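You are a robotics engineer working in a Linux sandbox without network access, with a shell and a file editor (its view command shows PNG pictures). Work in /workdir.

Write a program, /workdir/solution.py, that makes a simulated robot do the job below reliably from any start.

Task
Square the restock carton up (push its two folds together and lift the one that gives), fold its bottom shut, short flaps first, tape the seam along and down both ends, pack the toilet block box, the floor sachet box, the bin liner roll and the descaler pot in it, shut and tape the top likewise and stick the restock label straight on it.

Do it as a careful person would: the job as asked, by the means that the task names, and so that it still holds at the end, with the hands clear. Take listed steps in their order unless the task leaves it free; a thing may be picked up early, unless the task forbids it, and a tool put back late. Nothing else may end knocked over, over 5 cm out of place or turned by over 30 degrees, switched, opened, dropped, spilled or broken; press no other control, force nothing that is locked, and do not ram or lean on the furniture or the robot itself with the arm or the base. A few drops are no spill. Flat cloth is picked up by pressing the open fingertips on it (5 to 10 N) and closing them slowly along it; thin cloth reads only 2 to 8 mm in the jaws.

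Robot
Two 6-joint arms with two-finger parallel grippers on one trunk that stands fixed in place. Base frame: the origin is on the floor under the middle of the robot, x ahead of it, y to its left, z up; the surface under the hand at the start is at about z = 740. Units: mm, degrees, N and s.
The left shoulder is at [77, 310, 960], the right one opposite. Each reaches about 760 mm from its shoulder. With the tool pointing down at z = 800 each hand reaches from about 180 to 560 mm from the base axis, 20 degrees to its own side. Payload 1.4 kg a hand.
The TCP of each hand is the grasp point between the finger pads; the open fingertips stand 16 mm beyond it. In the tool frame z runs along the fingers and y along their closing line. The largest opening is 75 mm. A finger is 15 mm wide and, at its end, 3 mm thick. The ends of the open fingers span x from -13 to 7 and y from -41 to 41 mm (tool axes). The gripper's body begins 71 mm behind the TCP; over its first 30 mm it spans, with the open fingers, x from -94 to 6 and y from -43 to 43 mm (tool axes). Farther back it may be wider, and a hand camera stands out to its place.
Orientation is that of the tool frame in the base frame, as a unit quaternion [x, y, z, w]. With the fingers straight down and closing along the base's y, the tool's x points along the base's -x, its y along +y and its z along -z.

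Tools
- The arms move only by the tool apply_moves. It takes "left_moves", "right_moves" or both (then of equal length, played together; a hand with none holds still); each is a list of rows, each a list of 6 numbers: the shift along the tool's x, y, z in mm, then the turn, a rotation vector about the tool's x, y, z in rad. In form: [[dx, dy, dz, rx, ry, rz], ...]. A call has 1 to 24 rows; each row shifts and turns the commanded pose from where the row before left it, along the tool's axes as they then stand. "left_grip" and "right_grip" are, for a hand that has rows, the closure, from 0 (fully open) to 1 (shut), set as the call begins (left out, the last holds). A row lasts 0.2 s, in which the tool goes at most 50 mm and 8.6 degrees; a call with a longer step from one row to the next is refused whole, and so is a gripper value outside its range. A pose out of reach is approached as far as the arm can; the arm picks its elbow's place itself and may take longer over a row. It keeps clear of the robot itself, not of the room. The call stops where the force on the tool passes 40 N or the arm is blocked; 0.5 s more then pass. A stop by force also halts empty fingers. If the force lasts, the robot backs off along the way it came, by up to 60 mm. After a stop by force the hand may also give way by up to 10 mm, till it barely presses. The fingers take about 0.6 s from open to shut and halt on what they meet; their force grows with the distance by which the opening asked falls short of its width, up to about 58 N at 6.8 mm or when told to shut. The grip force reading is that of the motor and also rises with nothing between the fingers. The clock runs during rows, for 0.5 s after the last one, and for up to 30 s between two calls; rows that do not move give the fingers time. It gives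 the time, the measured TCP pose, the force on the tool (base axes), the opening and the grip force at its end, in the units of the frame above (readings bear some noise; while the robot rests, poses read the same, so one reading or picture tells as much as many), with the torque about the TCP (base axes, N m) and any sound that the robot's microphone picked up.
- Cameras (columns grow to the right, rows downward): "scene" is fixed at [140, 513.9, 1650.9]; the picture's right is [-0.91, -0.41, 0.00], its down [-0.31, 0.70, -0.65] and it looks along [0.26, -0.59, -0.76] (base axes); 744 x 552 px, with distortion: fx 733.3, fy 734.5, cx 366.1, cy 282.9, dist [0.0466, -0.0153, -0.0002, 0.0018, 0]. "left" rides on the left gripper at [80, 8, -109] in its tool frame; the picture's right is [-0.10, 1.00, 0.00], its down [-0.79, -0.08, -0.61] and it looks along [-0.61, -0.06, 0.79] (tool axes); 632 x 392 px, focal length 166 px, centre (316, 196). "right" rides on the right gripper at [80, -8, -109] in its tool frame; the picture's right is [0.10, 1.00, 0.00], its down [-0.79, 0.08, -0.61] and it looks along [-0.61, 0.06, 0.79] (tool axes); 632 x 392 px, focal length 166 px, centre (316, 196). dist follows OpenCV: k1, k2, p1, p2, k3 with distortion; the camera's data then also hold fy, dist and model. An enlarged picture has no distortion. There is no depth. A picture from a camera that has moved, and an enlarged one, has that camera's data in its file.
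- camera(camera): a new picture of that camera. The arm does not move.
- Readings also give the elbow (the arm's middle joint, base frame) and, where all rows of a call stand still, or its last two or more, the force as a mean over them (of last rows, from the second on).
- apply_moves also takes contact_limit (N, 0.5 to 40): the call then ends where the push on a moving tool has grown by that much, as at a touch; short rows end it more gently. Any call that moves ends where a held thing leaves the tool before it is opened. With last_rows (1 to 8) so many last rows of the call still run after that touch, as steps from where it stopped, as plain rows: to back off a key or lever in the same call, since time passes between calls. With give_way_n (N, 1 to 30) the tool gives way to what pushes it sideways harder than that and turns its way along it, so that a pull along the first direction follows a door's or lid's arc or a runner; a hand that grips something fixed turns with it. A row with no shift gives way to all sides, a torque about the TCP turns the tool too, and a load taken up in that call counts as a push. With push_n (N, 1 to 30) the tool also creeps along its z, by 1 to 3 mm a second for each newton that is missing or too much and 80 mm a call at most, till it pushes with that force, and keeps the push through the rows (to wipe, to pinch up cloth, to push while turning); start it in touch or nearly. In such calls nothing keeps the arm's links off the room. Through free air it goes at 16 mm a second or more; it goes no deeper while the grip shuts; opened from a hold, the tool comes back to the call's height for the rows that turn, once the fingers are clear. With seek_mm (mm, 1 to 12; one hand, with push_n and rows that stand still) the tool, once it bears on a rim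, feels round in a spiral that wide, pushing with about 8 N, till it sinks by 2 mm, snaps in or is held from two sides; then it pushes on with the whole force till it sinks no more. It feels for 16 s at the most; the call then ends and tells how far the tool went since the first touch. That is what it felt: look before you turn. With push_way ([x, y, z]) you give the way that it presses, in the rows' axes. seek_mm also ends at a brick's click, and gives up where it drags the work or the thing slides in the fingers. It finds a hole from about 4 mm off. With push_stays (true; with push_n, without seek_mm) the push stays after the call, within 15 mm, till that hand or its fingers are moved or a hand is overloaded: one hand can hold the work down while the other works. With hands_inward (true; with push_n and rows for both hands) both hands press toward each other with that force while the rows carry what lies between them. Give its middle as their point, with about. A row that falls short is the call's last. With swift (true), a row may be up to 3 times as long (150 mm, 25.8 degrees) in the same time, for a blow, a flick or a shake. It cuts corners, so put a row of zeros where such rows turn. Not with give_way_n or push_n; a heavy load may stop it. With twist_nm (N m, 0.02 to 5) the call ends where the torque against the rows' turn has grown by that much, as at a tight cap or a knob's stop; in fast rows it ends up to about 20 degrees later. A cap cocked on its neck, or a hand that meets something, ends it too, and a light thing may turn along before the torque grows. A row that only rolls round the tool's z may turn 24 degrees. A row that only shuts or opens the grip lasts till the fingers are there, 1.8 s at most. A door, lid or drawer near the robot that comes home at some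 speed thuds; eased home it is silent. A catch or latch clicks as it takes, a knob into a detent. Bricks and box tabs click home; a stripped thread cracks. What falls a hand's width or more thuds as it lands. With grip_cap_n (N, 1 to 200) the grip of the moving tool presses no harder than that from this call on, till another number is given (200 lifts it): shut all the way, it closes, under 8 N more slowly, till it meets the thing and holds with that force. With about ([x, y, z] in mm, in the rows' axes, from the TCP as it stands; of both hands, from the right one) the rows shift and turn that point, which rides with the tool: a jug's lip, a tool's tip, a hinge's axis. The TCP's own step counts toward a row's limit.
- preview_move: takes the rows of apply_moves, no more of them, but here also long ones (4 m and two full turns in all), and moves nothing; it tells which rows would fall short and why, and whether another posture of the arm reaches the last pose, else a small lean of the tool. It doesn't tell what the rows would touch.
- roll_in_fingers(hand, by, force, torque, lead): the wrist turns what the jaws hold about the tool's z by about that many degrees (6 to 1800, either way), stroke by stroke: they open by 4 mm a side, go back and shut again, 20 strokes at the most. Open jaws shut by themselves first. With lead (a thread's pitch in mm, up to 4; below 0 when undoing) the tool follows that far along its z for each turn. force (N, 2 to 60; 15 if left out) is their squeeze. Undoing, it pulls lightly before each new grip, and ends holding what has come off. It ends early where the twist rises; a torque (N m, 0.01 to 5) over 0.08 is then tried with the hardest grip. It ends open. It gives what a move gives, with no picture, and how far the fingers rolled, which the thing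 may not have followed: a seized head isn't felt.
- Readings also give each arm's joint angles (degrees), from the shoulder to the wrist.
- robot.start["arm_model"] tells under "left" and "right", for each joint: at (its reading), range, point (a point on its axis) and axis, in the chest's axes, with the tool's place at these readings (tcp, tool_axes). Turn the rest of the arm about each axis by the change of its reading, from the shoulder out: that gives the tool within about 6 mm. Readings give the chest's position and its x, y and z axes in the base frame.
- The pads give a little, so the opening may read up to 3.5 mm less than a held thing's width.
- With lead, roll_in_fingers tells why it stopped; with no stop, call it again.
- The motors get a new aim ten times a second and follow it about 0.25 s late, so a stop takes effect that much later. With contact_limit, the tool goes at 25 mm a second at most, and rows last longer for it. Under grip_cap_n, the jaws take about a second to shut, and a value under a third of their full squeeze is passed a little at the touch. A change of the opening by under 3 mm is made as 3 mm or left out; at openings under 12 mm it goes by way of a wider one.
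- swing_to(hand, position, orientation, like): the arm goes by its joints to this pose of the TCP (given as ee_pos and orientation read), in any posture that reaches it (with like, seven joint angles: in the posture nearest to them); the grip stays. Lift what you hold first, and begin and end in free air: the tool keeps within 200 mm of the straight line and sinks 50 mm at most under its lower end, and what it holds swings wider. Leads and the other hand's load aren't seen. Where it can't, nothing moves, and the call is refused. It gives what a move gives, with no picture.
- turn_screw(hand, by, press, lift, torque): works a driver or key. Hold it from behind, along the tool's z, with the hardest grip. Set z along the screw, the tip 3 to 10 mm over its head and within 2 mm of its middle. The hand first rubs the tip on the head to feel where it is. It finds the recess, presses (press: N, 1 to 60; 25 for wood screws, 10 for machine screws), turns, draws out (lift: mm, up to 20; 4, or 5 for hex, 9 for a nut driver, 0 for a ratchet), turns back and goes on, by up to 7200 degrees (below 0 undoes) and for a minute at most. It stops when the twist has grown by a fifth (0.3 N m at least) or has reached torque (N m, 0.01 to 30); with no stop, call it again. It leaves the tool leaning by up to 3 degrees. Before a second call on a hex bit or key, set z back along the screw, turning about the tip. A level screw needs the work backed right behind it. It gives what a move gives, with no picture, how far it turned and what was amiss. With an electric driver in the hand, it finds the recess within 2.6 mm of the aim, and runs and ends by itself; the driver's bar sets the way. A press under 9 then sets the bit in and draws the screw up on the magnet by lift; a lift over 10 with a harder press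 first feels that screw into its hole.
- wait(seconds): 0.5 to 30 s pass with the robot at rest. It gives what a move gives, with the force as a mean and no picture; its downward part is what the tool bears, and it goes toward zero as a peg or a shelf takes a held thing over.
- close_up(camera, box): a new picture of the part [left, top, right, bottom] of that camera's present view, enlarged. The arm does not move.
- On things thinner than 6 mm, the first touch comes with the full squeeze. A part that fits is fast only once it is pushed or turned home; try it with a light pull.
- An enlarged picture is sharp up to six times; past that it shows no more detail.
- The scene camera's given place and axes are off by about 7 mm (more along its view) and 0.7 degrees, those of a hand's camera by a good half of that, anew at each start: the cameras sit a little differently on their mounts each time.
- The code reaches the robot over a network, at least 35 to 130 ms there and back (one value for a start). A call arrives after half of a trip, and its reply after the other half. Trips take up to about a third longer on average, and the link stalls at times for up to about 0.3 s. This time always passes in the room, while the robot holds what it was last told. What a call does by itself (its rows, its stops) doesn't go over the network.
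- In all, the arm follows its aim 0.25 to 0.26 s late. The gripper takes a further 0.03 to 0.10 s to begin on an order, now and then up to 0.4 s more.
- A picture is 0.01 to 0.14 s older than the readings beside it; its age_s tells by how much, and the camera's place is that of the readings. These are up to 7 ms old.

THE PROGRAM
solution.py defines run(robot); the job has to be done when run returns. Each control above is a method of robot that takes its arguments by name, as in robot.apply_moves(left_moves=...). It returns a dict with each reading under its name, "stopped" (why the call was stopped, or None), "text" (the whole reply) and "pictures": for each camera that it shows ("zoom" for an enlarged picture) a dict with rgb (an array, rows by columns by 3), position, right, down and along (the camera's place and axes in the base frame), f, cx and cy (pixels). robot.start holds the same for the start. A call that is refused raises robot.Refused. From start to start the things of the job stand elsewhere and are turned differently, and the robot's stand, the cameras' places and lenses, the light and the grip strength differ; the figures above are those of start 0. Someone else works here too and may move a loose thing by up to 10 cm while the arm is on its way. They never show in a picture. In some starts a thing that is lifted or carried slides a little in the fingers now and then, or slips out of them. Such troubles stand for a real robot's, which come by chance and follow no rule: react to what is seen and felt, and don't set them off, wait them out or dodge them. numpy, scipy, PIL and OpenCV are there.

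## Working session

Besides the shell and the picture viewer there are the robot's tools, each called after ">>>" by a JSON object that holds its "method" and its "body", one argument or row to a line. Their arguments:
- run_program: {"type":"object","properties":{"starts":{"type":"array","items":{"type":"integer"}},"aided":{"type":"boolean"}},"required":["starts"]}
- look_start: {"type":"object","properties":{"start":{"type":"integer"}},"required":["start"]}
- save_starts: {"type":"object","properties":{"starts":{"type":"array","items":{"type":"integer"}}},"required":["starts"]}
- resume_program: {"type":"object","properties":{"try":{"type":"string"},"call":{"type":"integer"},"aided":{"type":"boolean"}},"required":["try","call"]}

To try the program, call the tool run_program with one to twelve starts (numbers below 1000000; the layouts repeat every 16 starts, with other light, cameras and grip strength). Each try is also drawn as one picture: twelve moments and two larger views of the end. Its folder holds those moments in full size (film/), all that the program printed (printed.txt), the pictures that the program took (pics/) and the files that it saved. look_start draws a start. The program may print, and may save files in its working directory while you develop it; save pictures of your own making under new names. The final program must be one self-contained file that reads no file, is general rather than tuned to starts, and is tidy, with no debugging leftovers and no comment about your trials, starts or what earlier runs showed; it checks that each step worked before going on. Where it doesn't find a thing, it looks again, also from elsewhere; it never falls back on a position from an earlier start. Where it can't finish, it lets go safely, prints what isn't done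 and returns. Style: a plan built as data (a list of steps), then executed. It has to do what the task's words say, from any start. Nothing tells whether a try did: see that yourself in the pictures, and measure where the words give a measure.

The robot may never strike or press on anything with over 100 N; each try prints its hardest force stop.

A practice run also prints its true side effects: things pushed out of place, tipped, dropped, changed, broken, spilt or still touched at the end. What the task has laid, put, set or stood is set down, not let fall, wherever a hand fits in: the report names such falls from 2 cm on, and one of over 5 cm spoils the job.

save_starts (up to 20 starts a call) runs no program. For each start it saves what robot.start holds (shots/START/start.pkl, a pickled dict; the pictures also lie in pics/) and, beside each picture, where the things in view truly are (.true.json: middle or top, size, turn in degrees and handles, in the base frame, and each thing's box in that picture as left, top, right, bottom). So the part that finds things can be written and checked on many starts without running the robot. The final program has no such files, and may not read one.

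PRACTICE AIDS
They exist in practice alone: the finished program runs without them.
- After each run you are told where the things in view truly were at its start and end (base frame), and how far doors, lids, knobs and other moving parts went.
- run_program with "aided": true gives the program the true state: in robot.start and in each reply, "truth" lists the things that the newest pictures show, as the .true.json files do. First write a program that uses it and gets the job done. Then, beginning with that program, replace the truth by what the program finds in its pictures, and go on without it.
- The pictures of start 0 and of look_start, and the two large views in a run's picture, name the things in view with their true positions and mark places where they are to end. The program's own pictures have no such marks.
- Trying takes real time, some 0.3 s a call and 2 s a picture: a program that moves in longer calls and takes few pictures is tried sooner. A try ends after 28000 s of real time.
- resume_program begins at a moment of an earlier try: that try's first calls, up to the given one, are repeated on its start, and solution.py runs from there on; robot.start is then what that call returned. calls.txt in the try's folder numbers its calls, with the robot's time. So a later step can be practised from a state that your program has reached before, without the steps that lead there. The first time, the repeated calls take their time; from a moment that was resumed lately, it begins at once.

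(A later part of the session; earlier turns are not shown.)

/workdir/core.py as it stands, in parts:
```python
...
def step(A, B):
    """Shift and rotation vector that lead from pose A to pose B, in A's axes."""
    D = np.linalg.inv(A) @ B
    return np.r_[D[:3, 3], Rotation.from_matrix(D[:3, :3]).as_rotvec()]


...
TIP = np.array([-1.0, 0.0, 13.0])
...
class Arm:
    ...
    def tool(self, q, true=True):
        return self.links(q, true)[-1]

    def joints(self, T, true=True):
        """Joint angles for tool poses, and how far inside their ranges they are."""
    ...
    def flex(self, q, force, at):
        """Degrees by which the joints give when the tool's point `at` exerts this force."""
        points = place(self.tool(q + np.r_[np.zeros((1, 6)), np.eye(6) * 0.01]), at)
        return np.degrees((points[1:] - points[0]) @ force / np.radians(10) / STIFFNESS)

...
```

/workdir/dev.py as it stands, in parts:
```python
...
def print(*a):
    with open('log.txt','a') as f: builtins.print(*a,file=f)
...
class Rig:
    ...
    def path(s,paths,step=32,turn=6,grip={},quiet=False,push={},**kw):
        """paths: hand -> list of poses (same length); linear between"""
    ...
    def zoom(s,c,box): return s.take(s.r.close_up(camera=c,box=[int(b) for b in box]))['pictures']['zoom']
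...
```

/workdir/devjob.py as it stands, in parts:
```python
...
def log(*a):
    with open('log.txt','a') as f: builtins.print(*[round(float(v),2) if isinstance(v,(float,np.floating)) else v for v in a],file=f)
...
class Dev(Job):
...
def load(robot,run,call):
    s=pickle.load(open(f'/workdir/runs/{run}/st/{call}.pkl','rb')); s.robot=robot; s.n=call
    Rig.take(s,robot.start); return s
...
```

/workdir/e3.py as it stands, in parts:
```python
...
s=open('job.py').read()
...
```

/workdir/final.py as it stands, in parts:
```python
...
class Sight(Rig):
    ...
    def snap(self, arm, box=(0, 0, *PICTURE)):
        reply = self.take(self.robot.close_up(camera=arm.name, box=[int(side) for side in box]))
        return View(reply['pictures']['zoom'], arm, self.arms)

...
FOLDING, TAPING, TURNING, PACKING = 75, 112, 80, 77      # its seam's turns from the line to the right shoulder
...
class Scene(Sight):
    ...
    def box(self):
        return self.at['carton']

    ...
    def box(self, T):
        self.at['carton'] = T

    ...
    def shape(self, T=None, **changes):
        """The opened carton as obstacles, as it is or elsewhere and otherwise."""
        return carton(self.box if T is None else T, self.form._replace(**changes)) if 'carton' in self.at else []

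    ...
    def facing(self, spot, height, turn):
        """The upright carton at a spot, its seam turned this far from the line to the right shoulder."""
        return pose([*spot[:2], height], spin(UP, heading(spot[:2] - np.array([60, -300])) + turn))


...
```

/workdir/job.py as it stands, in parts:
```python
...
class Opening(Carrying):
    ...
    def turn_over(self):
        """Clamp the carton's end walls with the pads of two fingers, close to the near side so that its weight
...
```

```bash
cd /workdir && cat > uc.py <<'E'
"""uc.py cols size RUNDIR:call,call ...: montage of the pictures taken in these calls"""
import sys,glob,os,cv2,numpy as np
cols,S=int(sys.argv[1]),int(sys.argv[2]); ims=[]
for a in sys.argv[3:]:
    d,cs=a.split(':'); calls=[int(l.split()[0]) for l in open(f'runs/{d}/calls.txt') if 'close_up' in l]
    fs=sorted(glob.glob(f'runs/{d}/pics/*zoom.png'),key=lambda f:int(os.path.basename(f).split('_')[0]))
    for c in cs.split(','):
        i=cv2.imread(fs[calls.index(int(c))]); s=min(S/i.shape[1],S*.65/i.shape[0]); i=cv2.resize(i,None,fx=s,fy=s,interpolation=cv2.INTER_AREA)
        o=np.zeros((int(S*.65),S,3),np.uint8); i=i[:o.shape[0],:S]; o[:i.shape[0],:i.shape[1]]=i; cv2.putText(o,d[9:]+' '+c,(4,18),0,.6,(0,255,255),2); ims.append(o)
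while len(ims)%cols: ims.append(ims[0]*0)
cv2.imwrite('v/a.png',np.vstack([np.hstack(ims[k:k+cols]) for k in range(0,len(ims),cols)]))
E
python3 uc.py 4 380 078_start106:332,333,348 078_start100:129,130,145,357,358,374 078_start97:409,410,424
for s in "106 771 872" "96 266 300" "96 686 727" "99 235 268" "99 640 680" "100 310 416"; do set -- $s; echo "== $1"; awk -v a=$2 -v b=$3 '$2>=a && $2<=b {printf "%s %s %s; ", $1,$2,substr($4,1,2)}' runs/078_start$1/calls.txt; echo; done; for r in 074_start49 074_start61 075_start72 076_start88; do grep -B6 -m1 "not in the jaws" runs/$r/log.txt | cut -c1-220; done
```

```text
== 106
349 778.1 ap; 350 780.6 ap; 351 786.1 ap; 352 786.1 cl; 353 786.2 cl; 354 788.8 ap; 355 790.3 ap; 356 792.3 wa; 357 793.6 ap; 358 794.8 ap; 359 795.9 ap; 360 796.7 sw; 361 798.8 ap; 362 799.5 sw; 363 801.0 ap; 364 807.3 ap; 365 811.1 ap; 366 815.9 ap; 367 818.6 ap; 368 818.7 cl; 369 824.6 ap; 370 827.3 ap; 371 829.0 ap; 372 830.2 ap; 373 833.2 ap; 374 834.4 ap; 375 835.9 ap; 376 839.5 ap; 377 839.6 cl; 378 845.1 ap; 379 850.8 ap; 380 852.0 ap; 381 855.7 ap; 382 855.7 cl; 383 855.8 cl; 384 858.7 ap; 385 859.9 ap; 386 864.3 ap; 387 866.0 ap; 388 867.0 ap; 389 869.2 ap; 390 871.8 ap; 391 871.9 cl; 392 871.9 cl; 
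== 96
127 271.7 ap; 128 273.2 ap; 129 278.8 ap; 130 279.0 cl; 131 279.1 cl; 132 283.7 ap; 133 284.9 ap; 134 289.6 ap; 135 291.5 ap; 136 292.7 ap; 137 295.2 ap; 138 296.5 ap; 139 299.4 ap; 
== 96
302 691.3 ap; 303 696.9 ap; 304 698.1 ap; 305 699.1 ap; 306 704.6 ap; 307 706.5 ap; 308 707.5 ap; 309 707.7 cl; 310 707.9 cl; 311 710.8 ap; 312 712.1 ap; 313 716.6 ap; 314 718.5 ap; 315 719.6 ap; 316 722.0 ap; 317 723.1 ap; 
== 99
114 235.2 ap; 115 241.2 ap; 116 242.6 ap; 117 246.7 ap; 118 247.7 ap; 119 247.8 cl; 120 247.9 cl; 121 252.6 ap; 122 254.0 ap; 123 258.4 ap; 124 260.3 ap; 125 262.2 ap; 126 264.6 ap; 127 267.3 ap; 
== 99
289 646.6 ap; 290 652.5 ap; 291 654.1 ap; 292 658.4 ap; 293 658.5 cl; 294 658.6 cl; 295 661.2 ap; 296 662.4 ap; 297 666.9 ap; 298 668.7 ap; 299 669.7 ap; 300 672.1 ap; 301 673.1 ap; 302 678.6 ap; 303 679.6 ap; 304 679.7 cl; 305 679.8 cl; 
== 100
144 310.2 ap; 145 310.3 cl; 146 318.5 ap; 147 319.7 ap; 148 320.7 ap; 149 326.3 ap; 150 327.3 ap; 151 327.3 cl; 152 327.4 cl; 153 332.3 ap; 154 333.5 ap; 155 338.3 ap; 156 339.9 ap; 157 342.0 wa; 158 343.3 ap; 159 344.6 ap; 160 348.0 ap; 161 348.8 sw; 162 351.3 ap; 163 352.1 sw; 164 357.8 ap; 165 360.1 ap; 166 364.6 ap; 167 368.8 ap; 168 368.8 cl; 169 380.4 ap; 170 381.8 ap; 171 383.2 ap; 172 388.9 ap; 173 390.3 ap; 174 390.4 cl; 175 390.4 cl; 176 401.4 ap; 177 402.6 ap; 178 406.4 ap; 179 408.2 ap; 180 409.4 ap; 181 411.9 ap; 182 413.1 ap; 
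  see 32 carton 4 [ 548. -106.  825.] 104 [68. 19.] ERR [42.  9. 33.] -0.3
##### 13 stand it on its bottom t 711.6 call 346 cpu 170 real 1666 MB 283 2208
   stand up right score 1.57 top 70 z [ 0.7  0.2 -0.7]
  see 33 carton 1 [ 552. -104.  825.] 103 [64. 13.] ERR [45. 12. 33.] -1.1
  see 34 carton 2 [ 549. -108.  825.] 103 [64. 22.] ERR [43.  7. 33.] -1.4
  see 35 carton 4 [ 550. -108.  825.] 103 [70. 24.] ERR [43.  7. 33.] -1.1
PRINT Could not stand it on its bottom: the flap is not in the jaws.
  see 23 carton 1 [504. -55. 876.] 116 [68. 16.] ERR [-38. -17.   4.] 4.0
  see 24 carton 2 [515. -38. 876.] 113 [73. 18.] ERR [-27.   0.   4.] 0.7
##### 5 spread the long bottom flaps t 411.0 call 187 cpu 160 real 1101 MB 288 2027
##### 6 fold the short bottom flaps in t 411.0 call 187 cpu 160 real 1101 MB 288 2027
##### 7 bend the near bottom flap over them t 411.0 call 187 cpu 160 real 1101 MB 288 2027
   draw the carton back left score 2.08 room 49.0 z [ 0.4 -0.6 -0.7]
PRINT Could not bend the near bottom flap over them: the flap is not in the jaws.
drawn #190 t388 | l [303. 452. 989.] err [-1.  1.  2.] F[2. 1. 0.] w56 | r [355. -55. 971.] err [-7. -2. -6.] F[ 2.  2. -0.] w6
      [ 475. -124.  891.] hd 102 z [ 17.   7. -98.] bB-18 bW101 fB-4 fT-1 lB-1 lT1 lW79 rB-15 rW79
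  see 22 carton 1 [ 485. -125.  876.] 121 [64. 17.] ERR [ 14. -20.  -1.] 5.8
  see 23 carton 2 [475. -93. 876.] 115 [67. 18.] ERR [ 4. 12. -1.] -0.1
   hold the short flaps right score 1.28 room 19.0 z [-0.1  0.6 -0.8]
   hold a long flap left score 0.68 room 28.0 z [ 0.5 -0.8 -0.3]
PRINT Could not bend the near bottom flap over them: the flap is not in the jaws.
  see 28 carton 1 [ 416. -110.  876.] 81 [44.  2.] ERR [161.  32.  24.] -5.4
  see 29 carton 3 [ 286. -141.  876.] 95 [54.  9.] ERR [30.  2. 24.] 8.4
  see 30 carton 4 [ 299. -148.  876.] 101 [54.  8.] ERR [43. -5. 24.] 14.6
  see 31 carton 4 [ 236. -153.  876.] 90 [56. 24.] ERR [-21. -10.  24.] 3.0
##### 6 fold the short bottom flaps in t 521.2 call 230 cpu 215 real 1448 MB 285 1807
   draw the carton back right score 1.98 room 33.0 z [ 0.2  0.7 -0.7]
PRINT Could not fold the short bottom flaps in: the flap is not in the jaws.
```

View /workdir/v/a.png

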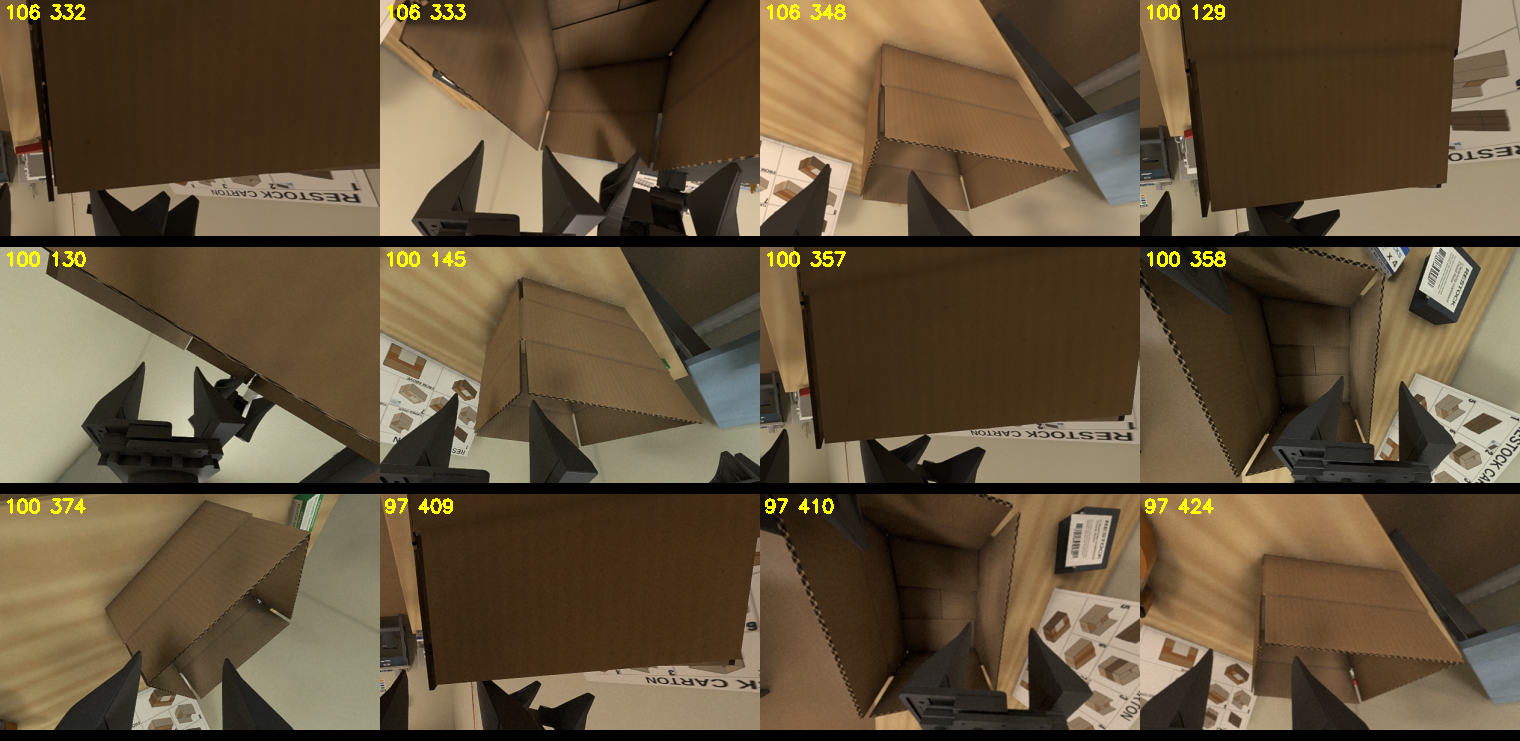

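```bash
cd /workdir && grep -h "^pinched\|^barred\|^drawn" runs/07[5-7]*/log.txt | sed -E 's/^([a-z]+) .* w([0-9-]+) \| r .* w([0-9-]+)$/\1 \2 \3/' | sort | uniq -c; awk '/def spread/,/def fold_short/' job_v10.py | head -50; python3 - <<'E'
import pickle,glob,sys
sys.path.insert(0,'/workdir')
from devjob import *
out=[]
for d in sorted(glob.glob('runs/076*'))+['runs/077_start87']:
    ws=[]
    for l in open(d+'/log.txt'):
        if l.startswith(('pinched','barred')):
            n=int(l.split('#')[1].split()[0])
            try:
                j=pickle.load(open(f'{d}/st/{n}.pkl','rb')); ws.append((l[:3],j.left.width,j.right.width))
            except Exception as e: pass
    print(d[5:],ws)
E
grep -n "pinch(" job.py scene.py
```

```text
     16 barred 2 0
     31 barred 3 0
      7 drawn 0 0
      2 drawn 2 20
      2 drawn 2 56
      1 drawn 2 66
      1 drawn 20 2
      1 drawn 36 2
      1 drawn 56 2
      1 drawn 56 6
      1 drawn 66 2
      7 drawn 66 3
      1 drawn 74 3
      4 drawn 75 3
     16 pinched 0 0
     24 pinched 0 3
      1 pinched 2 66
      1 pinched 20 0
      1 pinched 60 0
      9 pinched 74 2
      9 pinched 74 3
    def spread(self):
        """Bend both long flaps outward at once, so that they are out of the way of the short ones and of the goods.
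        A hand that lags behind pulls harder, one that runs ahead eases off."""
        lean, angles = self.form.upper, np.array([21, 21, 2, -12, -23, -33, -42])
        if lean[2] > 20 or lean[2] < 0 and not self.attempt:
            return
        self.restore(PACKING)
        faces = [self.flap_point(k, angles, np.r_[115, [66] * 6], 5 - 0.7 * (90 - self.form.corner), -2) for k in (2, 3)]
        tracks, ways = self.astride(faces, [self.shape(upper=(*lean[:2], a, a)) for a in angles.clip(None, 0)], 66)
        self.reform(upper=(*lean[:2], SPREAD, SPREAD))
        self.move({arm: track[:3] for arm, track in tracks.items()}, mm=8)
        more = dict.fromkeys(self.arms, 0)
        for k, pull, down in ((3, 3, 1.5), (4, 4, 2.5), (5, 5, 3.5), (6, 6, 3.5), (6, 6, 3.5)):
            self.move({arm: track[k] for arm, track in tracks.items()},
                      {arm: (pull + more[arm]) * way[2] - down * UP for arm, way in ways.items()}, mm=8)
            more = {arm: np.clip(more[arm] + 0.11 * arm.lag(way[2]), -2, 4) for arm, way in ways.items()}
            self.note('lags', np.array([arm.lag(way[2]) for arm, way in ways.items()]), np.array(list(more.values())))
        self.watch('spread')
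        self.move({arm: [track[2], track[1], shifted(track[0], 10 * ways[arm][2] + 15 * UP)] for arm, track in tracks.items()},
                  dict.fromkeys(self.arms, np.zeros((3, 3))), mm=12)
        self.watch('free')
        self.look('carton', 50, 15)

    def fold_short(self):
076_start80 [('pin', 0.0, 2.7), ('bar', 2.6, 0.0), ('pin', 73.8, 2.6), ('bar', 2.7, 0.0), ('pin', 0.2, 0.0)]
076_start81 [('pin', 0.0, 2.7), ('bar', 2.5, 0.0), ('pin', 74.0, 2.5), ('bar', 2.7, 0.0), ('pin', 0.0, 0.2)]
076_start82 [('pin', 0.0, 2.9), ('bar', 2.6, 0.0), ('pin', 73.8, 2.6), ('bar', 2.6, 0.0), ('pin', 0.0, 0.0)]
076_start84 [('pin', 0.0, 2.6), ('bar', 2.6, 0.0), ('bar', 2.6, 0.0), ('pin', 73.9, 2.6), ('bar', 2.6, 0.0), ('pin', 0.3, 0.0)]
076_start85 [('pin', 0.0, 2.8), ('bar', 2.5, 0.0), ('pin', 74.3, 2.5), ('bar', 2.8, 0.0), ('pin', 0.2, 0.0)]
076_start87 [('pin', 0.0, 2.7), ('bar', 2.5, 0.0)]
076_start88 [('pin', 0.0, 2.6)]
076_start89 [('pin', 0.0, 2.8), ('bar', 2.6, 0.0), ('pin', 74.2, 2.6), ('bar', 2.8, 0.0), ('pin', 0.0, 0.1)]
076_start90 [('pin', 0.0, 2.6), ('bar', 2.6, 0.0), ('pin', 73.9, 2.6), ('bar', 2.6, 0.0), ('pin', 0.0, 0.2)]
076_start91 [('pin', 0.0, 2.9), ('bar', 2.6, 0.0), ('pin', 73.9, 2.6), ('bar', 2.6, 0.0), ('pin', 0.0, 0.0), ('pin', 20.0, 0.0)]
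076_start93 [('pin', 0.0, 2.8), ('bar', 2.5, 0.0), ('bar', 2.5, 0.0), ('bar', 2.5, 0.0), ('bar', 2.5, 0.0), ('bar', 2.8, 0.0), ('pin', 0.3, 0.0)]
076_start94 [('pin', 0.0, 2.7), ('bar', 2.4, 0.0), ('bar', 2.7, 0.0), ('bar', 2.7, 0.0), ('pin', 73.8, 2.7), ('bar', 2.7, 0.0), ('pin', 0.3, 0.0)]
077_start87 [('pin', 2.5, 65.9), ('bar', 2.5, 0.0)]
job.py:293:        self.pinch(arm)
job.py:421:        self.pinch(left)
job.py:481:        self.pinch(left)
job.py:540:        self.pinch(left)
scene.py:204:    def pinch(self, arm):
scene.py:230:        self.pinch(arm)
```

```bash
cd /workdir && sed -n 8,40p job.py; grep -n "def strain" -B1 -A 12 core.py; grep -n "def flex" -A 10 core.py; grep -n "^FRICTION\|^STIFF\|^SOFT\|^GIVE" core.py; for r in 075_start77 076_start82 076_start90; do echo == $r; awk '/##### 12/{c++} c==1' runs/$r/log.txt | head -14 | cut -c1-250; done; for s in "97 712 790" "97 788 838" "97 837 889" "106 573 646" "96 580 646"; do set -- $s; echo "== $1"; awk -v a=$2 -v b=$3 '$2>=a && $2<=b {printf "%s %s %s; ", $1,$2,substr($4,1,2)}' runs/078_start$1/calls.txt; echo; done
```

```text
    @staticmethod
    def beside(path, point, way):
        """Where a fingertip comes in, presses at a point of a thing that goes along a path, and leaves;
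        and the ways in which it presses. The path rests for two moments at either end."""
        ways, back, over = path[:, :3, :3] @ way, np.zeros((len(path), 1)), np.zeros((len(path), 1))
        back[[0, 1, -2, -1]], over[[0, -1]] = 19, 30
        return place(path, point) - back * ways + over * UP, ways

    def clamp(self, tracks, ways, force, width=0):
        """Take the carton between the hands, lead it along their tracks and let it go."""
        left, right = self.arms
        self.gather([tracks[left][0], tracks[right][0]], (width, width))
        for arm in self.arms:
            arm.point = TIP - np.sign(tracks[arm][2, :3, 1] @ ways[arm][2]) * np.array([0, width / 2, 0])
        self.move({arm: track[1:3] for arm, track in tracks.items()}, mm=9)
        if max(arm.working[2] - place(arm.aim, arm.point)[2] for arm in self.arms) > 16:
            raise Failed('a finger has come down on the carton')
        spans = []
        for k in range(2, len(tracks[left]) - 2):
            self.move({arm: track[k] for arm, track in tracks.items()}, {arm: force * ways[arm][k] for arm in tracks}, mm=13, deg=4)
            spans.append(np.linalg.norm(left.working - right.working))
            if k % 2: self.watch(f'clamped {spans[-1]:.0f}', 650, (left.tip + right.tip) / 2)
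            if spans[-1] < spans[0] - 8 - force:
                raise Failed('the carton has slipped from between the hands')
        self.unclamp(tracks)
        left.point = right.point = TIP

    def unclamp(self, tracks):
        self.move({arm: [arm.now, *shifted(arm.now, (track[-2:] - track[-3])[:, :3, 3])] for arm, track in tracks.items()},
                  dict.fromkeys(tracks, np.zeros((3, 3))), mm=10)

    def sliding(self, name, goal, grips, steep):
234-
235:    def strain(self, q, give):
236-        """A give of the joints, as a share of the most that is safe from the arm counting as blocked."""
237-        off = step(self.tool(q), self.tool(q + give))
238-        return max(np.linalg.norm(off[:3]) / 105, np.linalg.norm(off[3:]) / 0.385)
239-
240-    def strength(self, T, way):
241-        """The hardest push from this pose."""
242-        q = self.joints(T)[0]
243-        return 20 / self.strain(q, self.flex(q, 20 * way, TIP))
244-
245-    def hand(self, width=None, bare=0):
246-        """Spheres (x, y, z, r) that fill the gripper and its load, less `bare` mm of the fingertips."""
247-        half = (self.width if width is None else width) / 2
230:    def flex(self, q, force, at):
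231-        """Degrees by which the joints give when the tool's point `at` exerts this force."""
232-        points = place(self.tool(q + np.r_[np.zeros((1, 6)), np.eye(6) * 0.01]), at)
233-        return np.degrees((points[1:] - points[0]) @ force / np.radians(10) / STIFFNESS)
234-
235-    def strain(self, q, give):
236-        """A give of the joints, as a share of the most that is safe from the arm counting as blocked."""
237-        off = step(self.tool(q), self.tool(q + give))
238-        return max(np.linalg.norm(off[:3]) / 105, np.linalg.norm(off[3:]) / 0.385)
239-
240-    def strength(self, T, way):
132:FRICTION = np.array([0.26, 0.72, 0.5, 0.45, 0.45, 0.35])        # degrees by which a joint trails
133:STIFFNESS = np.array([80, 80, 80, 11.5, 11.5, 11.0])            # N m per radian
== 075_start77
##### 12 lay the carton on its side t 590.9 call 284 cpu 131 real 1558 MB 280 1825
   shove both score 0.35 [ 0.6 -0.6 -0.5] [ 0.1  0.9 -0.5]
clamped 252 #293 t611 | l [354. -59. 887.] err [-1.  0.  1.] F[-1. -1. -4.] w0 | r [ 521. -246.  878.] err [ 0. -1. -8.] F[12. -8. -2.] w0
      [ 468. -118.  876.] hd 136 z [  -0.   -0. -100.] bB90 fB90 fT-5 lB90 lT0 lW88 rB90 rT0 rW88
clamped 251 #296 t615 | l [379. -30. 887.] err [-2. -1.  1.] F[-7.  8.  1.] w0 | r [ 478. -261.  882.] err [ 1. -1. -4.] F[ 8. -8. -1.] w0
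      [ 488. -115.  876.] hd 116 z [  -0.    0. -100.] bB90 fB90 fT-5 lB90 lT0 lW88 rB90 rT0 rW88
PRINT Could not lay the carton on its side: the carton has slipped from between the hands.
!!!!! TROUBLE Failed('the carton has slipped from between the hands') [811, 314, 59, 31]
trouble #298 t616 | l [400. -30. 901.] err [  1. -12.  15.] F[-3.  2.  2.] w0 | r [ 447. -252.  882.] err [-7. 10. -4.] F[ 5. -3. -2.] w0
      [ 497. -124.  876.] hd 115 z [  -0.    0. -100.] bB90 fB90 fT-5 lB90 lT0 lW88 rB90 rT0 rW88
  see 27 carton 1 [ 494. -125.  876.] 115 [73. 33.] ERR [-4.  4. -0.] -0.2
== 076_start82
##### 12 lay the carton on its side t 703.3 call 323 cpu 161 real 1847 MB 283 2021
   shove both score 0.59 [ 0.5 -0.7 -0.5] [ 0.1  0.9 -0.5]
clamped 249 #332 t723 | l [329. -57. 880.] err [-2. -2. -6.] F[-1.  3. -5.] w0 | r [ 482. -254.  882.] err [-1.  0. -4.] F[14. -9. -2.] w0
      [ 443. -123.  876.] hd 129 z [  -0.   -0. -100.] bB90 fB90 fT1 lB90 lT0 lW88 rB90 rT0 rW88
clamped 249 #335 t726 | l [355. -32. 882.] err [-5. -2. -4.] F[-8.  9.  2.] w0 | r [ 453. -261.  884.] err [ 1.  1. -2.] F[ 6. -6. -2.] w0
      [ 439. -127.  876.] hd 117 z [  -0.   -0. -100.] bB90 fB90 fT1 lB90 lT0 lW88 rB90 rT0 rW88
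  see 32 carton 2 [ 434. -132.  876.] 109 [74. 39.] ERR [-1. -1. -0.] 0.1
   turn the carton left score 0.96 room 34.0 z [ 0.6 -0.4 -0.7]
   [-0.4 -0.7  0.6] 56.0
   turn the carton right score 0.35 room 5.0 z [ 0.5  0.9 -0.1]
   [0.1 0.8 0.7] 56.0
clamped 241 #351 t755 | l [340. -65. 907.] err [ 5.  1. -1.] F[-5. 11. -4.] w75 | r [ 394. -243.  908.] err [-4.  2. -2.] F[ 2. -6. -3.] w75
      [ 446. -129.  895.] hd 108 z [-23.  -6. -97.] bB90 fB90 fT1 lB90 lT0 lW88 rB90 rT0 rW88
clamped 239 #354 t759 | l [358. -59. 967.] err [ 6.  1. -5.] F[-7. 12. -4.] w75 | r [ 409. -237.  969.] err [-7.  2. -3.] F[-1. -7. -2.] w75
== 076_start90
##### 12 lay the carton on its side t 726.2 call 356 cpu 118 real 1907 MB 281 2072
   shove both score 0.57 [ 0.5 -0.7 -0.5] [ 0.1  0.9 -0.5]
clamped 250 #365 t746 | l [337. -63. 882.] err [-1.  1. -4.] F[-2.  3. -2.] w0 | r [ 490. -261.  883.] err [-1.  1. -3.] F[11. -9. -1.] w0
      [ 447. -134.  876.] hd 128 z [  -0.   -0. -100.] bB90 fB90 fT1 lB90 lT1 lW90 rB90 rT0 rW90
clamped 251 #368 t749 | l [357. -37. 881.] err [-7.  0. -5.] F[-7.  8.  1.] w0 | r [ 453. -269.  883.] err [ 1.  3. -3.] F[ 8. -8. -2.] w0
      [ 447. -133.  876.] hd 115 z [  -0.   -0. -100.] bB90 fB90 fT1 lB90 lT1 lW90 rB90 rT0 rW90
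  see 32 carton 2 [ 445. -138.  876.] 106 [72. 44.] ERR [ 1. -0. -0.] 0.1
   turn the carton left score 0.93 room 31.0 z [ 0.6 -0.4 -0.7]
   [-0.3 -0.8  0.5] 56.0
   turn the carton right score 0.33 room 11.0 z [ 0.7  0.7 -0.1]
   [0.1 0.8 0.5] 56.0
  >> 383 778.5 ['stopped in row 6 (left hand): the arm was blocked (hand on something outside); the commanded pose is now the measured one']
PRINT Could not lay the carton on its side: the robot stopped: stopped in row 6 (left hand): the arm was blocked (hand on something outside); the commanded pose is now the measured one.
!!!!! TROUBLE Failed('the robot stopped: stopped in row 6 (left hand): the arm was blocked (hand on something outside); the commanded pose is now the measured one') [833, 333, 27, 36, 409]
== 97
305 712.2 ap; 306 712.3 cl; 307 719.7 ap; 308 720.9 ap; 309 721.9 ap; 310 726.4 ap; 311 727.4 ap; 312 729.7 ap; 313 730.9 ap; 314 732.0 ap; 315 733.4 ap; 316 734.4 ap; 317 735.5 ap; 318 738.1 ap; 319 739.3 ap; 320 740.4 ap; 321 740.5 cl; 322 740.8 cl; 323 747.7 ap; 324 749.5 ap; 325 750.4 ap; 326 755.9 ap; 327 757.8 ap; 328 759.8 ap; 329 761.4 ap; 330 763.4 ap; 331 765.5 wa; 332 766.4 ap; 333 767.2 ap; 334 769.8 ap; 335 770.6 sw; 336 773.0 ap; 337 773.8 sw; 338 779.2 ap; 339 780.5 ap; 340 785.1 ap; 341 787.5 ap; 342 787.7 cl; 
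== 97
343 796.8 ap; 344 801.2 ap; 345 802.2 ap; 346 808.1 ap; 347 809.1 ap; 348 811.1 ap; 349 812.8 ap; 350 814.7 ap; 351 816.8 wa; 352 817.6 ap; 353 818.4 ap; 354 820.7 ap; 355 821.5 sw; 356 824.0 ap; 357 824.9 sw; 358 830.3 ap; 359 831.6 ap; 360 834.4 ap; 361 836.9 ap; 362 837.0 cl; 
== 97
362 837.0 cl; 363 845.6 ap; 364 851.1 ap; 365 851.9 ap; 366 852.9 ap; 367 857.7 ap; 368 858.7 ap; 369 860.7 ap; 370 862.4 ap; 371 863.8 ap; 372 865.6 ap; 373 867.5 ap; 374 868.7 ap; 375 870.0 ap; 376 872.1 wa; 377 872.9 ap; 378 873.7 ap; 379 875.3 ap; 380 876.2 sw; 381 877.9 ap; 382 878.7 sw; 383 883.5 ap; 384 886.5 ap; 
== 106
256 573.0 ap; 257 573.0 cl; 258 580.1 ap; 259 581.4 ap; 260 582.4 ap; 261 586.7 ap; 262 587.6 ap; 263 589.6 ap; 264 590.8 ap; 265 591.8 ap; 266 592.8 ap; 267 594.2 ap; 268 595.3 ap; 269 597.6 ap; 270 598.9 ap; 271 601.1 ap; 272 601.2 cl; 273 601.2 cl; 274 605.5 ap; 275 607.3 ap; 276 608.4 ap; 277 613.8 ap; 278 615.0 ap; 279 616.9 ap; 280 618.8 ap; 281 620.4 ap; 282 622.9 ap; 283 624.9 wa; 284 625.7 ap; 285 626.4 ap; 286 628.7 ap; 287 629.5 sw; 288 632.3 ap; 289 633.1 sw; 290 638.5 ap; 291 639.4 ap; 292 642.8 ap; 293 645.0 ap; 294 645.1 cl; 
== 96
251 580.0 cl; 252 587.2 ap; 253 588.7 ap; 254 589.7 ap; 255 593.1 ap; 256 594.6 ap; 257 596.6 ap; 258 597.9 ap; 259 598.9 ap; 260 600.0 ap; 261 601.5 ap; 262 602.5 ap; 263 605.2 ap; 264 606.2 ap; 265 607.7 ap; 266 607.8 cl; 267 608.0 cl; 268 610.4 ap; 269 615.5 ap; 270 617.3 ap; 271 622.9 ap; 272 625.2 ap; 273 627.5 ap; 274 629.6 ap; 275 631.3 ap; 276 632.9 ap; 277 635.0 ap; 278 636.9 ap; 279 638.1 ap; 280 639.4 ap; 281 641.0 ap; 282 643.6 ap; 283 644.9 ap; 
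```

```bash
cd /workdir && cat > t3.py <<'E'
from devjob import *
import devjob,glob
devjob.log=lambda *a:None
class Done(Exception): pass
def clamp(s,tracks,ways,force,width=0):
    for arm in s.arms:
        pt=TIP-np.sign(tracks[arm][2,:3,1]@ways[arm][2])*np.array([0,width/2,0]); o=[]
        for T,w in list(zip(tracks[arm],ways[arm]))[2:-2]:
            q=arm.joints(T)[0]; g=arm.flex(q,force*w,pt); off=step(arm.tool(q),arm.tool(q+g)); o.append(f'{np.linalg.norm(off[:3])/105:.2f}/{np.linalg.norm(off[3:])/.385:.2f}')
        print('  ',arm.name[0],*o,(ways[arm][0]@tracks[arm][0,:3,:3]).round(2))
    raise Done
Dev.clamp=clamp; Dev.note=lambda *a:None
for d in sorted(glob.glob('runs/076*')):
    L=open(d+'/log.txt').read().split('##### 12')
    if len(L)<2: continue
    k=int(L[1].split('call ')[1].split()[0]); j=pickle.load(open(f'{d}/st/{k}.pkl','rb'))
    j.box=j.facing(j.station+[30,0],j.box[2,3],TURNING); print(d,j.station)
    try: j.turn_over()
    except Done: pass
E
time python3 t3.py; for r in 076_start82 076_start90; do echo == $r; awk '/##### 12/{c++} c==1' runs/$r/log.txt | sed -n '14,24p' | cut -c1-220; done; grep -h "blocked" runs/07[0-6]*/log.txt | grep PRINT | cut -c1-120 | sed -E 's/row [0-9]+//' | sort | uniq -c
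```

```text
runs/076_start80 [ 440. -130.]
   l 0.56/0.55 0.56/0.54 0.54/0.52 0.47/0.48 0.43/0.45 0.44/0.46 0.45/0.45 [-0.1 -0.7  0.7]
   r 0.46/0.56 0.46/0.56 0.46/0.54 0.46/0.50 0.46/0.48 0.46/0.48 0.49/0.48 [0.1 0.8 0.6]
runs/076_start81 [ 470. -130.]
   l 0.57/0.55 0.56/0.54 0.54/0.52 0.47/0.48 0.43/0.45 0.45/0.46 0.46/0.45 [-0.1 -0.7  0.7]
   r 0.44/0.55 0.44/0.55 0.44/0.53 0.44/0.49 0.44/0.47 0.44/0.47 0.47/0.47 [0.1 0.8 0.6]
runs/076_start82 [ 420. -130.]
   l 0.56/0.54 0.55/0.53 0.53/0.51 0.45/0.45 0.41/0.42 0.42/0.43 0.43/0.42 [ 0.  -0.7  0.7]
   r 0.44/0.56 0.44/0.56 0.44/0.54 0.43/0.50 0.43/0.48 0.43/0.48 0.46/0.48 [0.1 0.8 0.6]
runs/076_start84 [ 440. -130.]
   l 0.57/0.55 0.56/0.54 0.54/0.53 0.47/0.48 0.43/0.45 0.45/0.46 0.45/0.45 [-0.1 -0.7  0.7]
   r 0.45/0.55 0.45/0.55 0.44/0.54 0.44/0.50 0.44/0.48 0.44/0.48 0.47/0.48 [0.1 0.8 0.6]
runs/076_start85 [ 440. -130.]
   l 0.56/0.55 0.56/0.54 0.54/0.52 0.47/0.47 0.42/0.45 0.44/0.46 0.45/0.45 [-0.1 -0.7  0.7]
   r 0.45/0.55 0.44/0.55 0.44/0.54 0.44/0.50 0.44/0.48 0.44/0.48 0.47/0.48 [0.1 0.8 0.6]
runs/076_start89 [ 470. -130.]
   l 0.56/0.55 0.56/0.54 0.54/0.52 0.47/0.47 0.43/0.44 0.44/0.45 0.46/0.45 [-0.1 -0.7  0.7]
   r 0.46/0.55 0.47/0.55 0.47/0.54 0.47/0.50 0.47/0.47 0.47/0.48 0.51/0.48 [0.1 0.8 0.6]
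runs/076_start90 [ 420. -140.]
   l 0.57/0.55 0.56/0.55 0.55/0.53 0.48/0.49 0.44/0.46 0.46/0.47 0.46/0.47 [-0.1 -0.7  0.7]
   r 0.44/0.56 0.44/0.56 0.43/0.54 0.43/0.50 0.43/0.48 0.43/0.49 0.46/0.49 [0.1 0.8 0.6]
runs/076_start91 [ 470. -130.]
   l 0.57/0.55 0.56/0.54 0.54/0.52 0.47/0.47 0.43/0.44 0.44/0.45 0.46/0.45 [-0.1 -0.7  0.7]
   r 0.46/0.55 0.46/0.55 0.46/0.54 0.45/0.50 0.45/0.47 0.45/0.48 0.49/0.48 [0.1 0.8 0.6]
runs/076_start93 [ 440. -130.]
   l 0.56/0.55 0.56/0.54 0.54/0.53 0.47/0.48 0.43/0.45 0.45/0.46 0.45/0.46 [-0.1 -0.7  0.7]
   r 0.45/0.56 0.45/0.56 0.44/0.54 0.44/0.50 0.44/0.48 0.44/0.48 0.47/0.48 [0.1 0.8 0.6]
runs/076_start94 [ 440. -130.]
   l 0.56/0.55 0.56/0.54 0.54/0.52 0.47/0.47 0.42/0.44 0.44/0.45 0.45/0.45 [-0.1 -0.7  0.7]
   r 0.45/0.55 0.44/0.54 0.44/0.52 0.43/0.47 0.43/0.44 0.43/0.45 0.47/0.44 [-0.   0.8  0.6]
== 076_start82
clamped 239 #354 t759 | l [358. -59. 967.] err [ 6.  1. -5.] F[-7. 12. -4.] w75 | r [ 409. -237.  969.] err [-7.  2. -3.] F[-1. -7. -2.] w75
      [ 405. -140.  884.] hd 105 z [-96. -25.   8.] bB90 fB90 fT1 lB90 lT0 lW88 rB90 rT0 rW88
clamped 239 #357 t761 | l [362. -58. 935.] err [ 6.  2. -3.] F[-2.  7.  2.] w75 | r [ 414. -235.  935.] err [-5.  3. -3.] F[ 1. -9. -0.] w75
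      [ 395. -143.  848.] hd 104 z [-93. -25.  27.] bB90 fB90 fT1 lB90 lT0 lW88 rB90 rT0 rW88
  >> 359 765.4 ['stopped in row 6 (left hand): the held thing left the tool; the commanded pose is now the measured one']
PRINT Could not lay the carton on its side: the robot stopped: stopped in row 6 (left hand): the held thing left the tool; the commanded pose is now the measured one.
!!!!! TROUBLE Failed('the robot stopped: stopped in row 6 (left hand): the held thing left the tool; the commanded pose is now the measured one') [833, 333, 32, 36, 36, 409]
trouble #360 t765 | l [411. -40. 918.] err [0. 0. 0.] F[-1.  0. -0.] w74 | r [ 465. -227.  918.] err [0. 0. 0.] F[ 1. -0. -0.] w74
      [ 456. -131.  829.] hd 104 z [-97. -23.   0.] bB90 fB90 fT1 lB90 lT0 lW88 rB90 rT0 rW88
  see 33 carton 1 [ 457. -128.  825.] 105 [67. 30.] ERR [ 1.  3. -3.] 1.1
== 076_start90
!!!!! TROUBLE Failed('the robot stopped: stopped in row 6 (left hand): the arm was blocked (hand on something outside); the commanded pose is now the measured one') [833, 333, 27, 36, 409]
trouble #384 t778 | l [355. -58. 903.] err [0. 0. 0.] F[ 0. -0. -0.] w74 | r [ 408. -248.  907.] err [0. 0. 0.] F[-0. -0. -1.] w74
      [ 454. -137.  876.] hd 106 z [  -0.   -0. -100.] bB90 fB90 fT1 lB90 lT1 lW90 rB90 rT0 rW90
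  see 33 carton 1 [ 450. -132.  876.] 106 [69. 37.] ERR [-0.  1. -0.] 0.3
      2 PRINT Could not bend the near bottom flap over them: the robot stopped: stopped in  (left hand): the arm was blocke
      5 PRINT Could not lay the carton on its side: the robot stopped: stopped in  (left hand): the arm was blocked (hand o
      5 PRINT Could not shut the far top flap: the robot stopped: stopped in  (left hand): the arm was blocked (hand on som
      2 PRINT Could not tape the bottom: the robot stopped: stopped in  (right hand): the arm was blocked; the commanded p
      1 PRINT While letting go: the robot stopped: stopped in  (right hand): the arm was blocked; the commanded pose is now
real	0m3.711s
user	0m3.592s
sys	0m0.173s
```

```bash
cd /workdir && sed -n 245,312p core.py; grep -n "^BODY\|^FINGER\|^HAND\|^STANCES" -A 3 core.py | cut -c1-200; ls runs/076_start90/w | grep "^038[0-9]\|^037[5-9]"; grep -h -B3 -A3 "hand on something" runs/07[0-6]*/log.txt | grep -A2 "^trouble" | cut -c1-200 | head -40
```

```text
    def hand(self, width=None, bare=0):
        """Spheres (x, y, z, r) that fill the gripper and its load, less `bare` mm of the fingertips."""
        half = (self.width if width is None else width) / 2
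        balls = [(x, s * (half + min(r * (0.5 if z > 5 else 0.9), 10)), z, r)
                 for x, z, r in FINGER for s in (1, -1) if z <= 15 - bare]
        balls += [(x, y, -82, 22) for x in (-76, -44, -12) for y in (-22, 22)]
        balls += [(-44, 0, -112, 31), (-44, 0, -140, 31), (87, 8 * self.side, -123, 21)]
        balls += [(x, 8 * self.side, -127, 9) for x in (10, 35, 58)]
        return np.r_[balls, self.held]

    def spheres(self, q, hand):
        shoulder, elbow, knuckle, wrist, T = self.links(q)
        out = level(-self.side * q[..., 0])
        over_elbow, over_wrist = (sin(pitch) * UP - cos(pitch) * out
                                  for pitch in (q[..., 1:3].sum(-1)[..., None], q[..., 1:4].sum(-1)[..., None]))
        bend, motor = elbow + 60 * over_elbow, wrist + 70 * over_wrist
        limbs = [shoulder + (elbow - shoulder) * t for t in (0.4, 0.7, 1)]
        limbs += [bend + (knuckle - bend) * t for t in (0.1, 0.3, 0.5, 0.75, 1)]
        limbs += [(knuckle + motor) / 2, motor, wrist]
        centres = np.concatenate([np.stack(limbs, -2), place(T, hand[:, :3])], -2)
        return centres, np.r_[45, 45, 50, 48, 42, 40, 38, 42, 40, 40, 38, hand[:, 3]]

    def gap(self, q, hand, obstacles):
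        """Smallest gap between the arm and the obstacles, or between its hand and its own upper arm."""
        centres, radii = self.spheres(q, hand)
        upper, outer = unit(centres[..., :1, :] - centres[..., 2:3, :]), centres[..., 11:, :] - centres[..., 2:3, :]
        outer -= (outer * upper).sum(-1, keepdims=True).clip(0, UPPER) * upper
        return np.minimum(clearance(centres, radii, obstacles), (np.linalg.norm(outer, axis=-1) - 50 - radii[11:]).min(-1))

    def body(self, T=None, width=None, berth=32):
        """The arm as an obstacle, where it is or with its tool at T."""
        centres, radii = self.spheres(self.q if T is None else self.joints(T)[0], self.hand(width))
        more = np.where(radii >= 16, berth, radii)
        more[len(radii) - len(self.held):] = 10
        return centres, radii + more

    def rate(self, tracks, obstacles, hand):
        """Score candidate tracks (N, K, 4, 4) by joint room and by clearance; 0 is just feasible.

        `obstacles` holds one list for each of the K moments."""
        q, room = self.joints(tracks)
        jump = np.abs(np.diff(q, axis=1)).max((1, 2), initial=0)
        room = np.minimum(room.min(1), 70 - jump)
        gap = np.full(len(tracks), 25.0)
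        for k in np.argsort(np.abs(np.linspace(-1, 1, tracks.shape[1])))[::-1]:
            alive = (room > 0) & (gap > -10)
            if alive.any():
                gap[alive] = np.minimum(gap[alive], self.gap(q[alive, k], hand, obstacles[k]))
        return np.minimum(room / 15, np.where(room > 0, gap / 12, -1))

    def stroke(self, points, obstacles, hand, liking=0, tip=TIP):
        """Poses that lead the fingertip through the points, turning the hand as little as room allows."""
        tracks = pose(np.asarray(points)[:, None], STANCES, tip)
        scores = np.array([self.rate(T[:, None], [near], hand) for T, near in zip(tracks, obstacles)])
        costs = np.where(scores > 0, 1 / scores.clip(0.02, 1.5) ** 2, 1e4 - scores) - liking
        total, back = costs[0], []
        for cost in costs[1:]:
            ways = total[NEIGHBOURS] + TURNS
            back.append(NEIGHBOURS[np.arange(len(ways)), ways.argmin(1)])
            total = ways.min(1) + cost
        picks = [total.argmin()]
        for before in back[::-1]:
            picks.insert(0, before[picks[0]])
        moments = np.arange(len(picks))
        return tracks[moments, picks], scores[moments, picks].min()

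    def route(self, goal, obstacles, hand, want=25):
        """Tool poses along a free way through joint space, found on a random road map."""
136:FINGER = [(-4, 12, 3), (2, 12, 3), (-14, 0, 4), (2, 0, 4), (-23, -10, 5), (2, -10, 5), (-31, -20, 6.5),
137-          (-14, -20, 6.5), (1, -20, 6.5), (-42, -30, 8.5), (0, -30, 8.5), (-54, -40, 11), (-28, -40, 11),
138-          (-1, -40, 11), (-80, -60, 16), (-44, -60, 16), (-6, -60, 16)]
139-TRUNK = [block(pose([0, 0, 895]), (250, 800, 40)), block(pose([-30, 0, 1250]), (120, 140, 700)),
--
151:STANCES = stances()
152-TURNS, NEIGHBOURS = spatial.cKDTree(STANCES.reshape(-1, 9)).query(STANCES.reshape(-1, 9), 20)
153-TURNS = 8 * TURNS ** 2
154-
0384 trouble.png
trouble #312 t690 | l [349. -20. 877.] err [0. 0. 0.] F[0. 1. 0.] w74 | r [ 436. -258.  907.] err [0. 0. 0.] F[-1.  0. -1.] w74
      [ 448. -102.  876.] hd 101 z [  -0.    0. -100.] bB90 bT1 bW92 fB90 fT-1 lB90 lT0 lW88 rB90
  see 30 carton 1 [408. -91. 876.] 113 [63. 35.] ERR [-3.  1. -0.] -0.2
--
trouble #496 t1071 | l [405. -78. 866.] err [0. 0. 0.] F[-1.  1.  1.] w44 | r [ 490. -188.  850.] err [0. 0. 0.] F[-1.  0.  1.] w0
      [ 456. -122.  792.] hd 138 z [ -0.  -0. 100.] bT89 bW92 fT80 lB90 lT90 lW88 rB90 rT90 rW88
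  see 45 carton 1 [ 456. -123.  793.] 138 [62. 15.] ERR [-0. -1.  1.] -0.4
--
trouble #523 t1132 | l [403. -78. 868.] err [0. 0. 0.] F[-0.  1.  3.] w44 | r [ 493. -187.  850.] err [0. 0. 0.] F[0. 0. 2.] w0
      [ 456. -122.  792.] hd 138 z [  0.   0. 100.] bT89 bW92 fT78 lB90 lT90 lW88 rB90 rT90 rW88
  see 48 carton 1 [ 456. -125.  793.] 136 [61. 16.] ERR [ 0. -2.  1.] -2.0
--
trouble #549 t1192 | l [402. -78. 868.] err [0. 0. 0.] F[0. 1. 2.] w44 | r [ 492. -189.  850.] err [0. 0. 0.] F[-1.  0.  2.] w0
      [ 456. -123.  792.] hd 138 z [ -0.  -0. 100.] bT89 bW92 fT79 lB90 lT90 lW88 rB90 rT90 rW88
  see 51 carton 1 [ 457. -124.  793.] 136 [65. 18.] ERR [ 2. -0.  1.] -1.4
--
trouble #576 t1253 | l [403. -79. 868.] err [0. 0. 0.] F[-0.  1.  3.] w44 | r [ 491. -188.  850.] err [0. 0. 0.] F[-1.  1.  2.] w0
      [ 455. -123.  792.] hd 138 z [  0.   0. 100.] bT89 bW92 fT79 lB90 lT90 lW88 rB90 rT90 rW88
  see 54 carton 1 [ 457. -123.  793.] 147 [63. 16.] ERR [1. 1. 1.] 9.3
--
trouble #603 t1313 | l [402. -79. 868.] err [0. 0. 0.] F[1. 1. 2.] w44 | r [ 492. -188.  850.] err [0. 0. 0.] F[0. 1. 1.] w0
      [ 455. -123.  792.] hd 138 z [  0.   0. 100.] bT89 bW92 fT79 lB90 lT90 lW88 rB90 rT90 rW88
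  see 57 carton 1 [ 457. -123.  793.] 148 [66. 16.] ERR [1. 1. 1.] 10.5
--
trouble #308 t641 | l [391. -51. 908.] err [0. 0. 0.] F[ 0.  0. -0.] w74 | r [ 440. -244.  906.] err [0. 0. 0.] F[-0. -0. -0.] w74
      [ 489. -129.  876.] hd 103 z [  -1.    0. -100.] bB90 bW92 fB90 fT1 lB90 lT0 lW88 rB90 rW88
  see 29 carton 1 [ 486. -126.  876.] 103 [68. 33.] ERR [-3.  2. -0.] 0.3
--
trouble #336 t696 | l [389. -42. 906.] err [0. 0. 0.] F[-0.  1.  0.] w74 | r [ 445. -234.  898.] err [0. 0. 0.] F[-1.  2. -0.] w74
      [ 485. -119.  876.] hd 104 z [  -0.    0. -100.] bB89 fB90 fT-6 lB90 lT0 lW88 rB90 rT0 rW88
  see 29 carton 1 [ 481. -117.  876.] 104 [66. 31.] ERR [-4.  3. -0.] -0.3
--
trouble #357 t744 | l [387. -35. 909.] err [0. 0. 0.] F[-1.  0. -0.] w74 | r [ 436. -225.  907.] err [0. 0. 0.] F[ 0. -1. -0.] w74
      [ 487. -113.  876.] hd 103 z [  -0.    0. -100.] bB89 fB90 fT-6 lB90 lT0 lW88 rB90 rT0 rW88
  see 30 carton 1 [ 481. -111.  876.] 102 [66. 32.] ERR [-4.  2. -0.] -0.6
--
trouble #384 t778 | l [355. -58. 903.] err [0. 0. 0.] F[ 0. -0. -0.] w74 | r [ 408. -248.  907.] err [0. 0. 0.] F[-0. -0. -1.] w74
      [ 454. -137.  876.] hd 106 z [  -0.   -0. -100.] bB90 fB90 fT1 lB90 lT1 lW90 rB90 rT0 rW90
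  see 33 carton 1 [ 450. -132.  876.] 106 [69. 37.] ERR [-0.  1. -0.] 0.3
```

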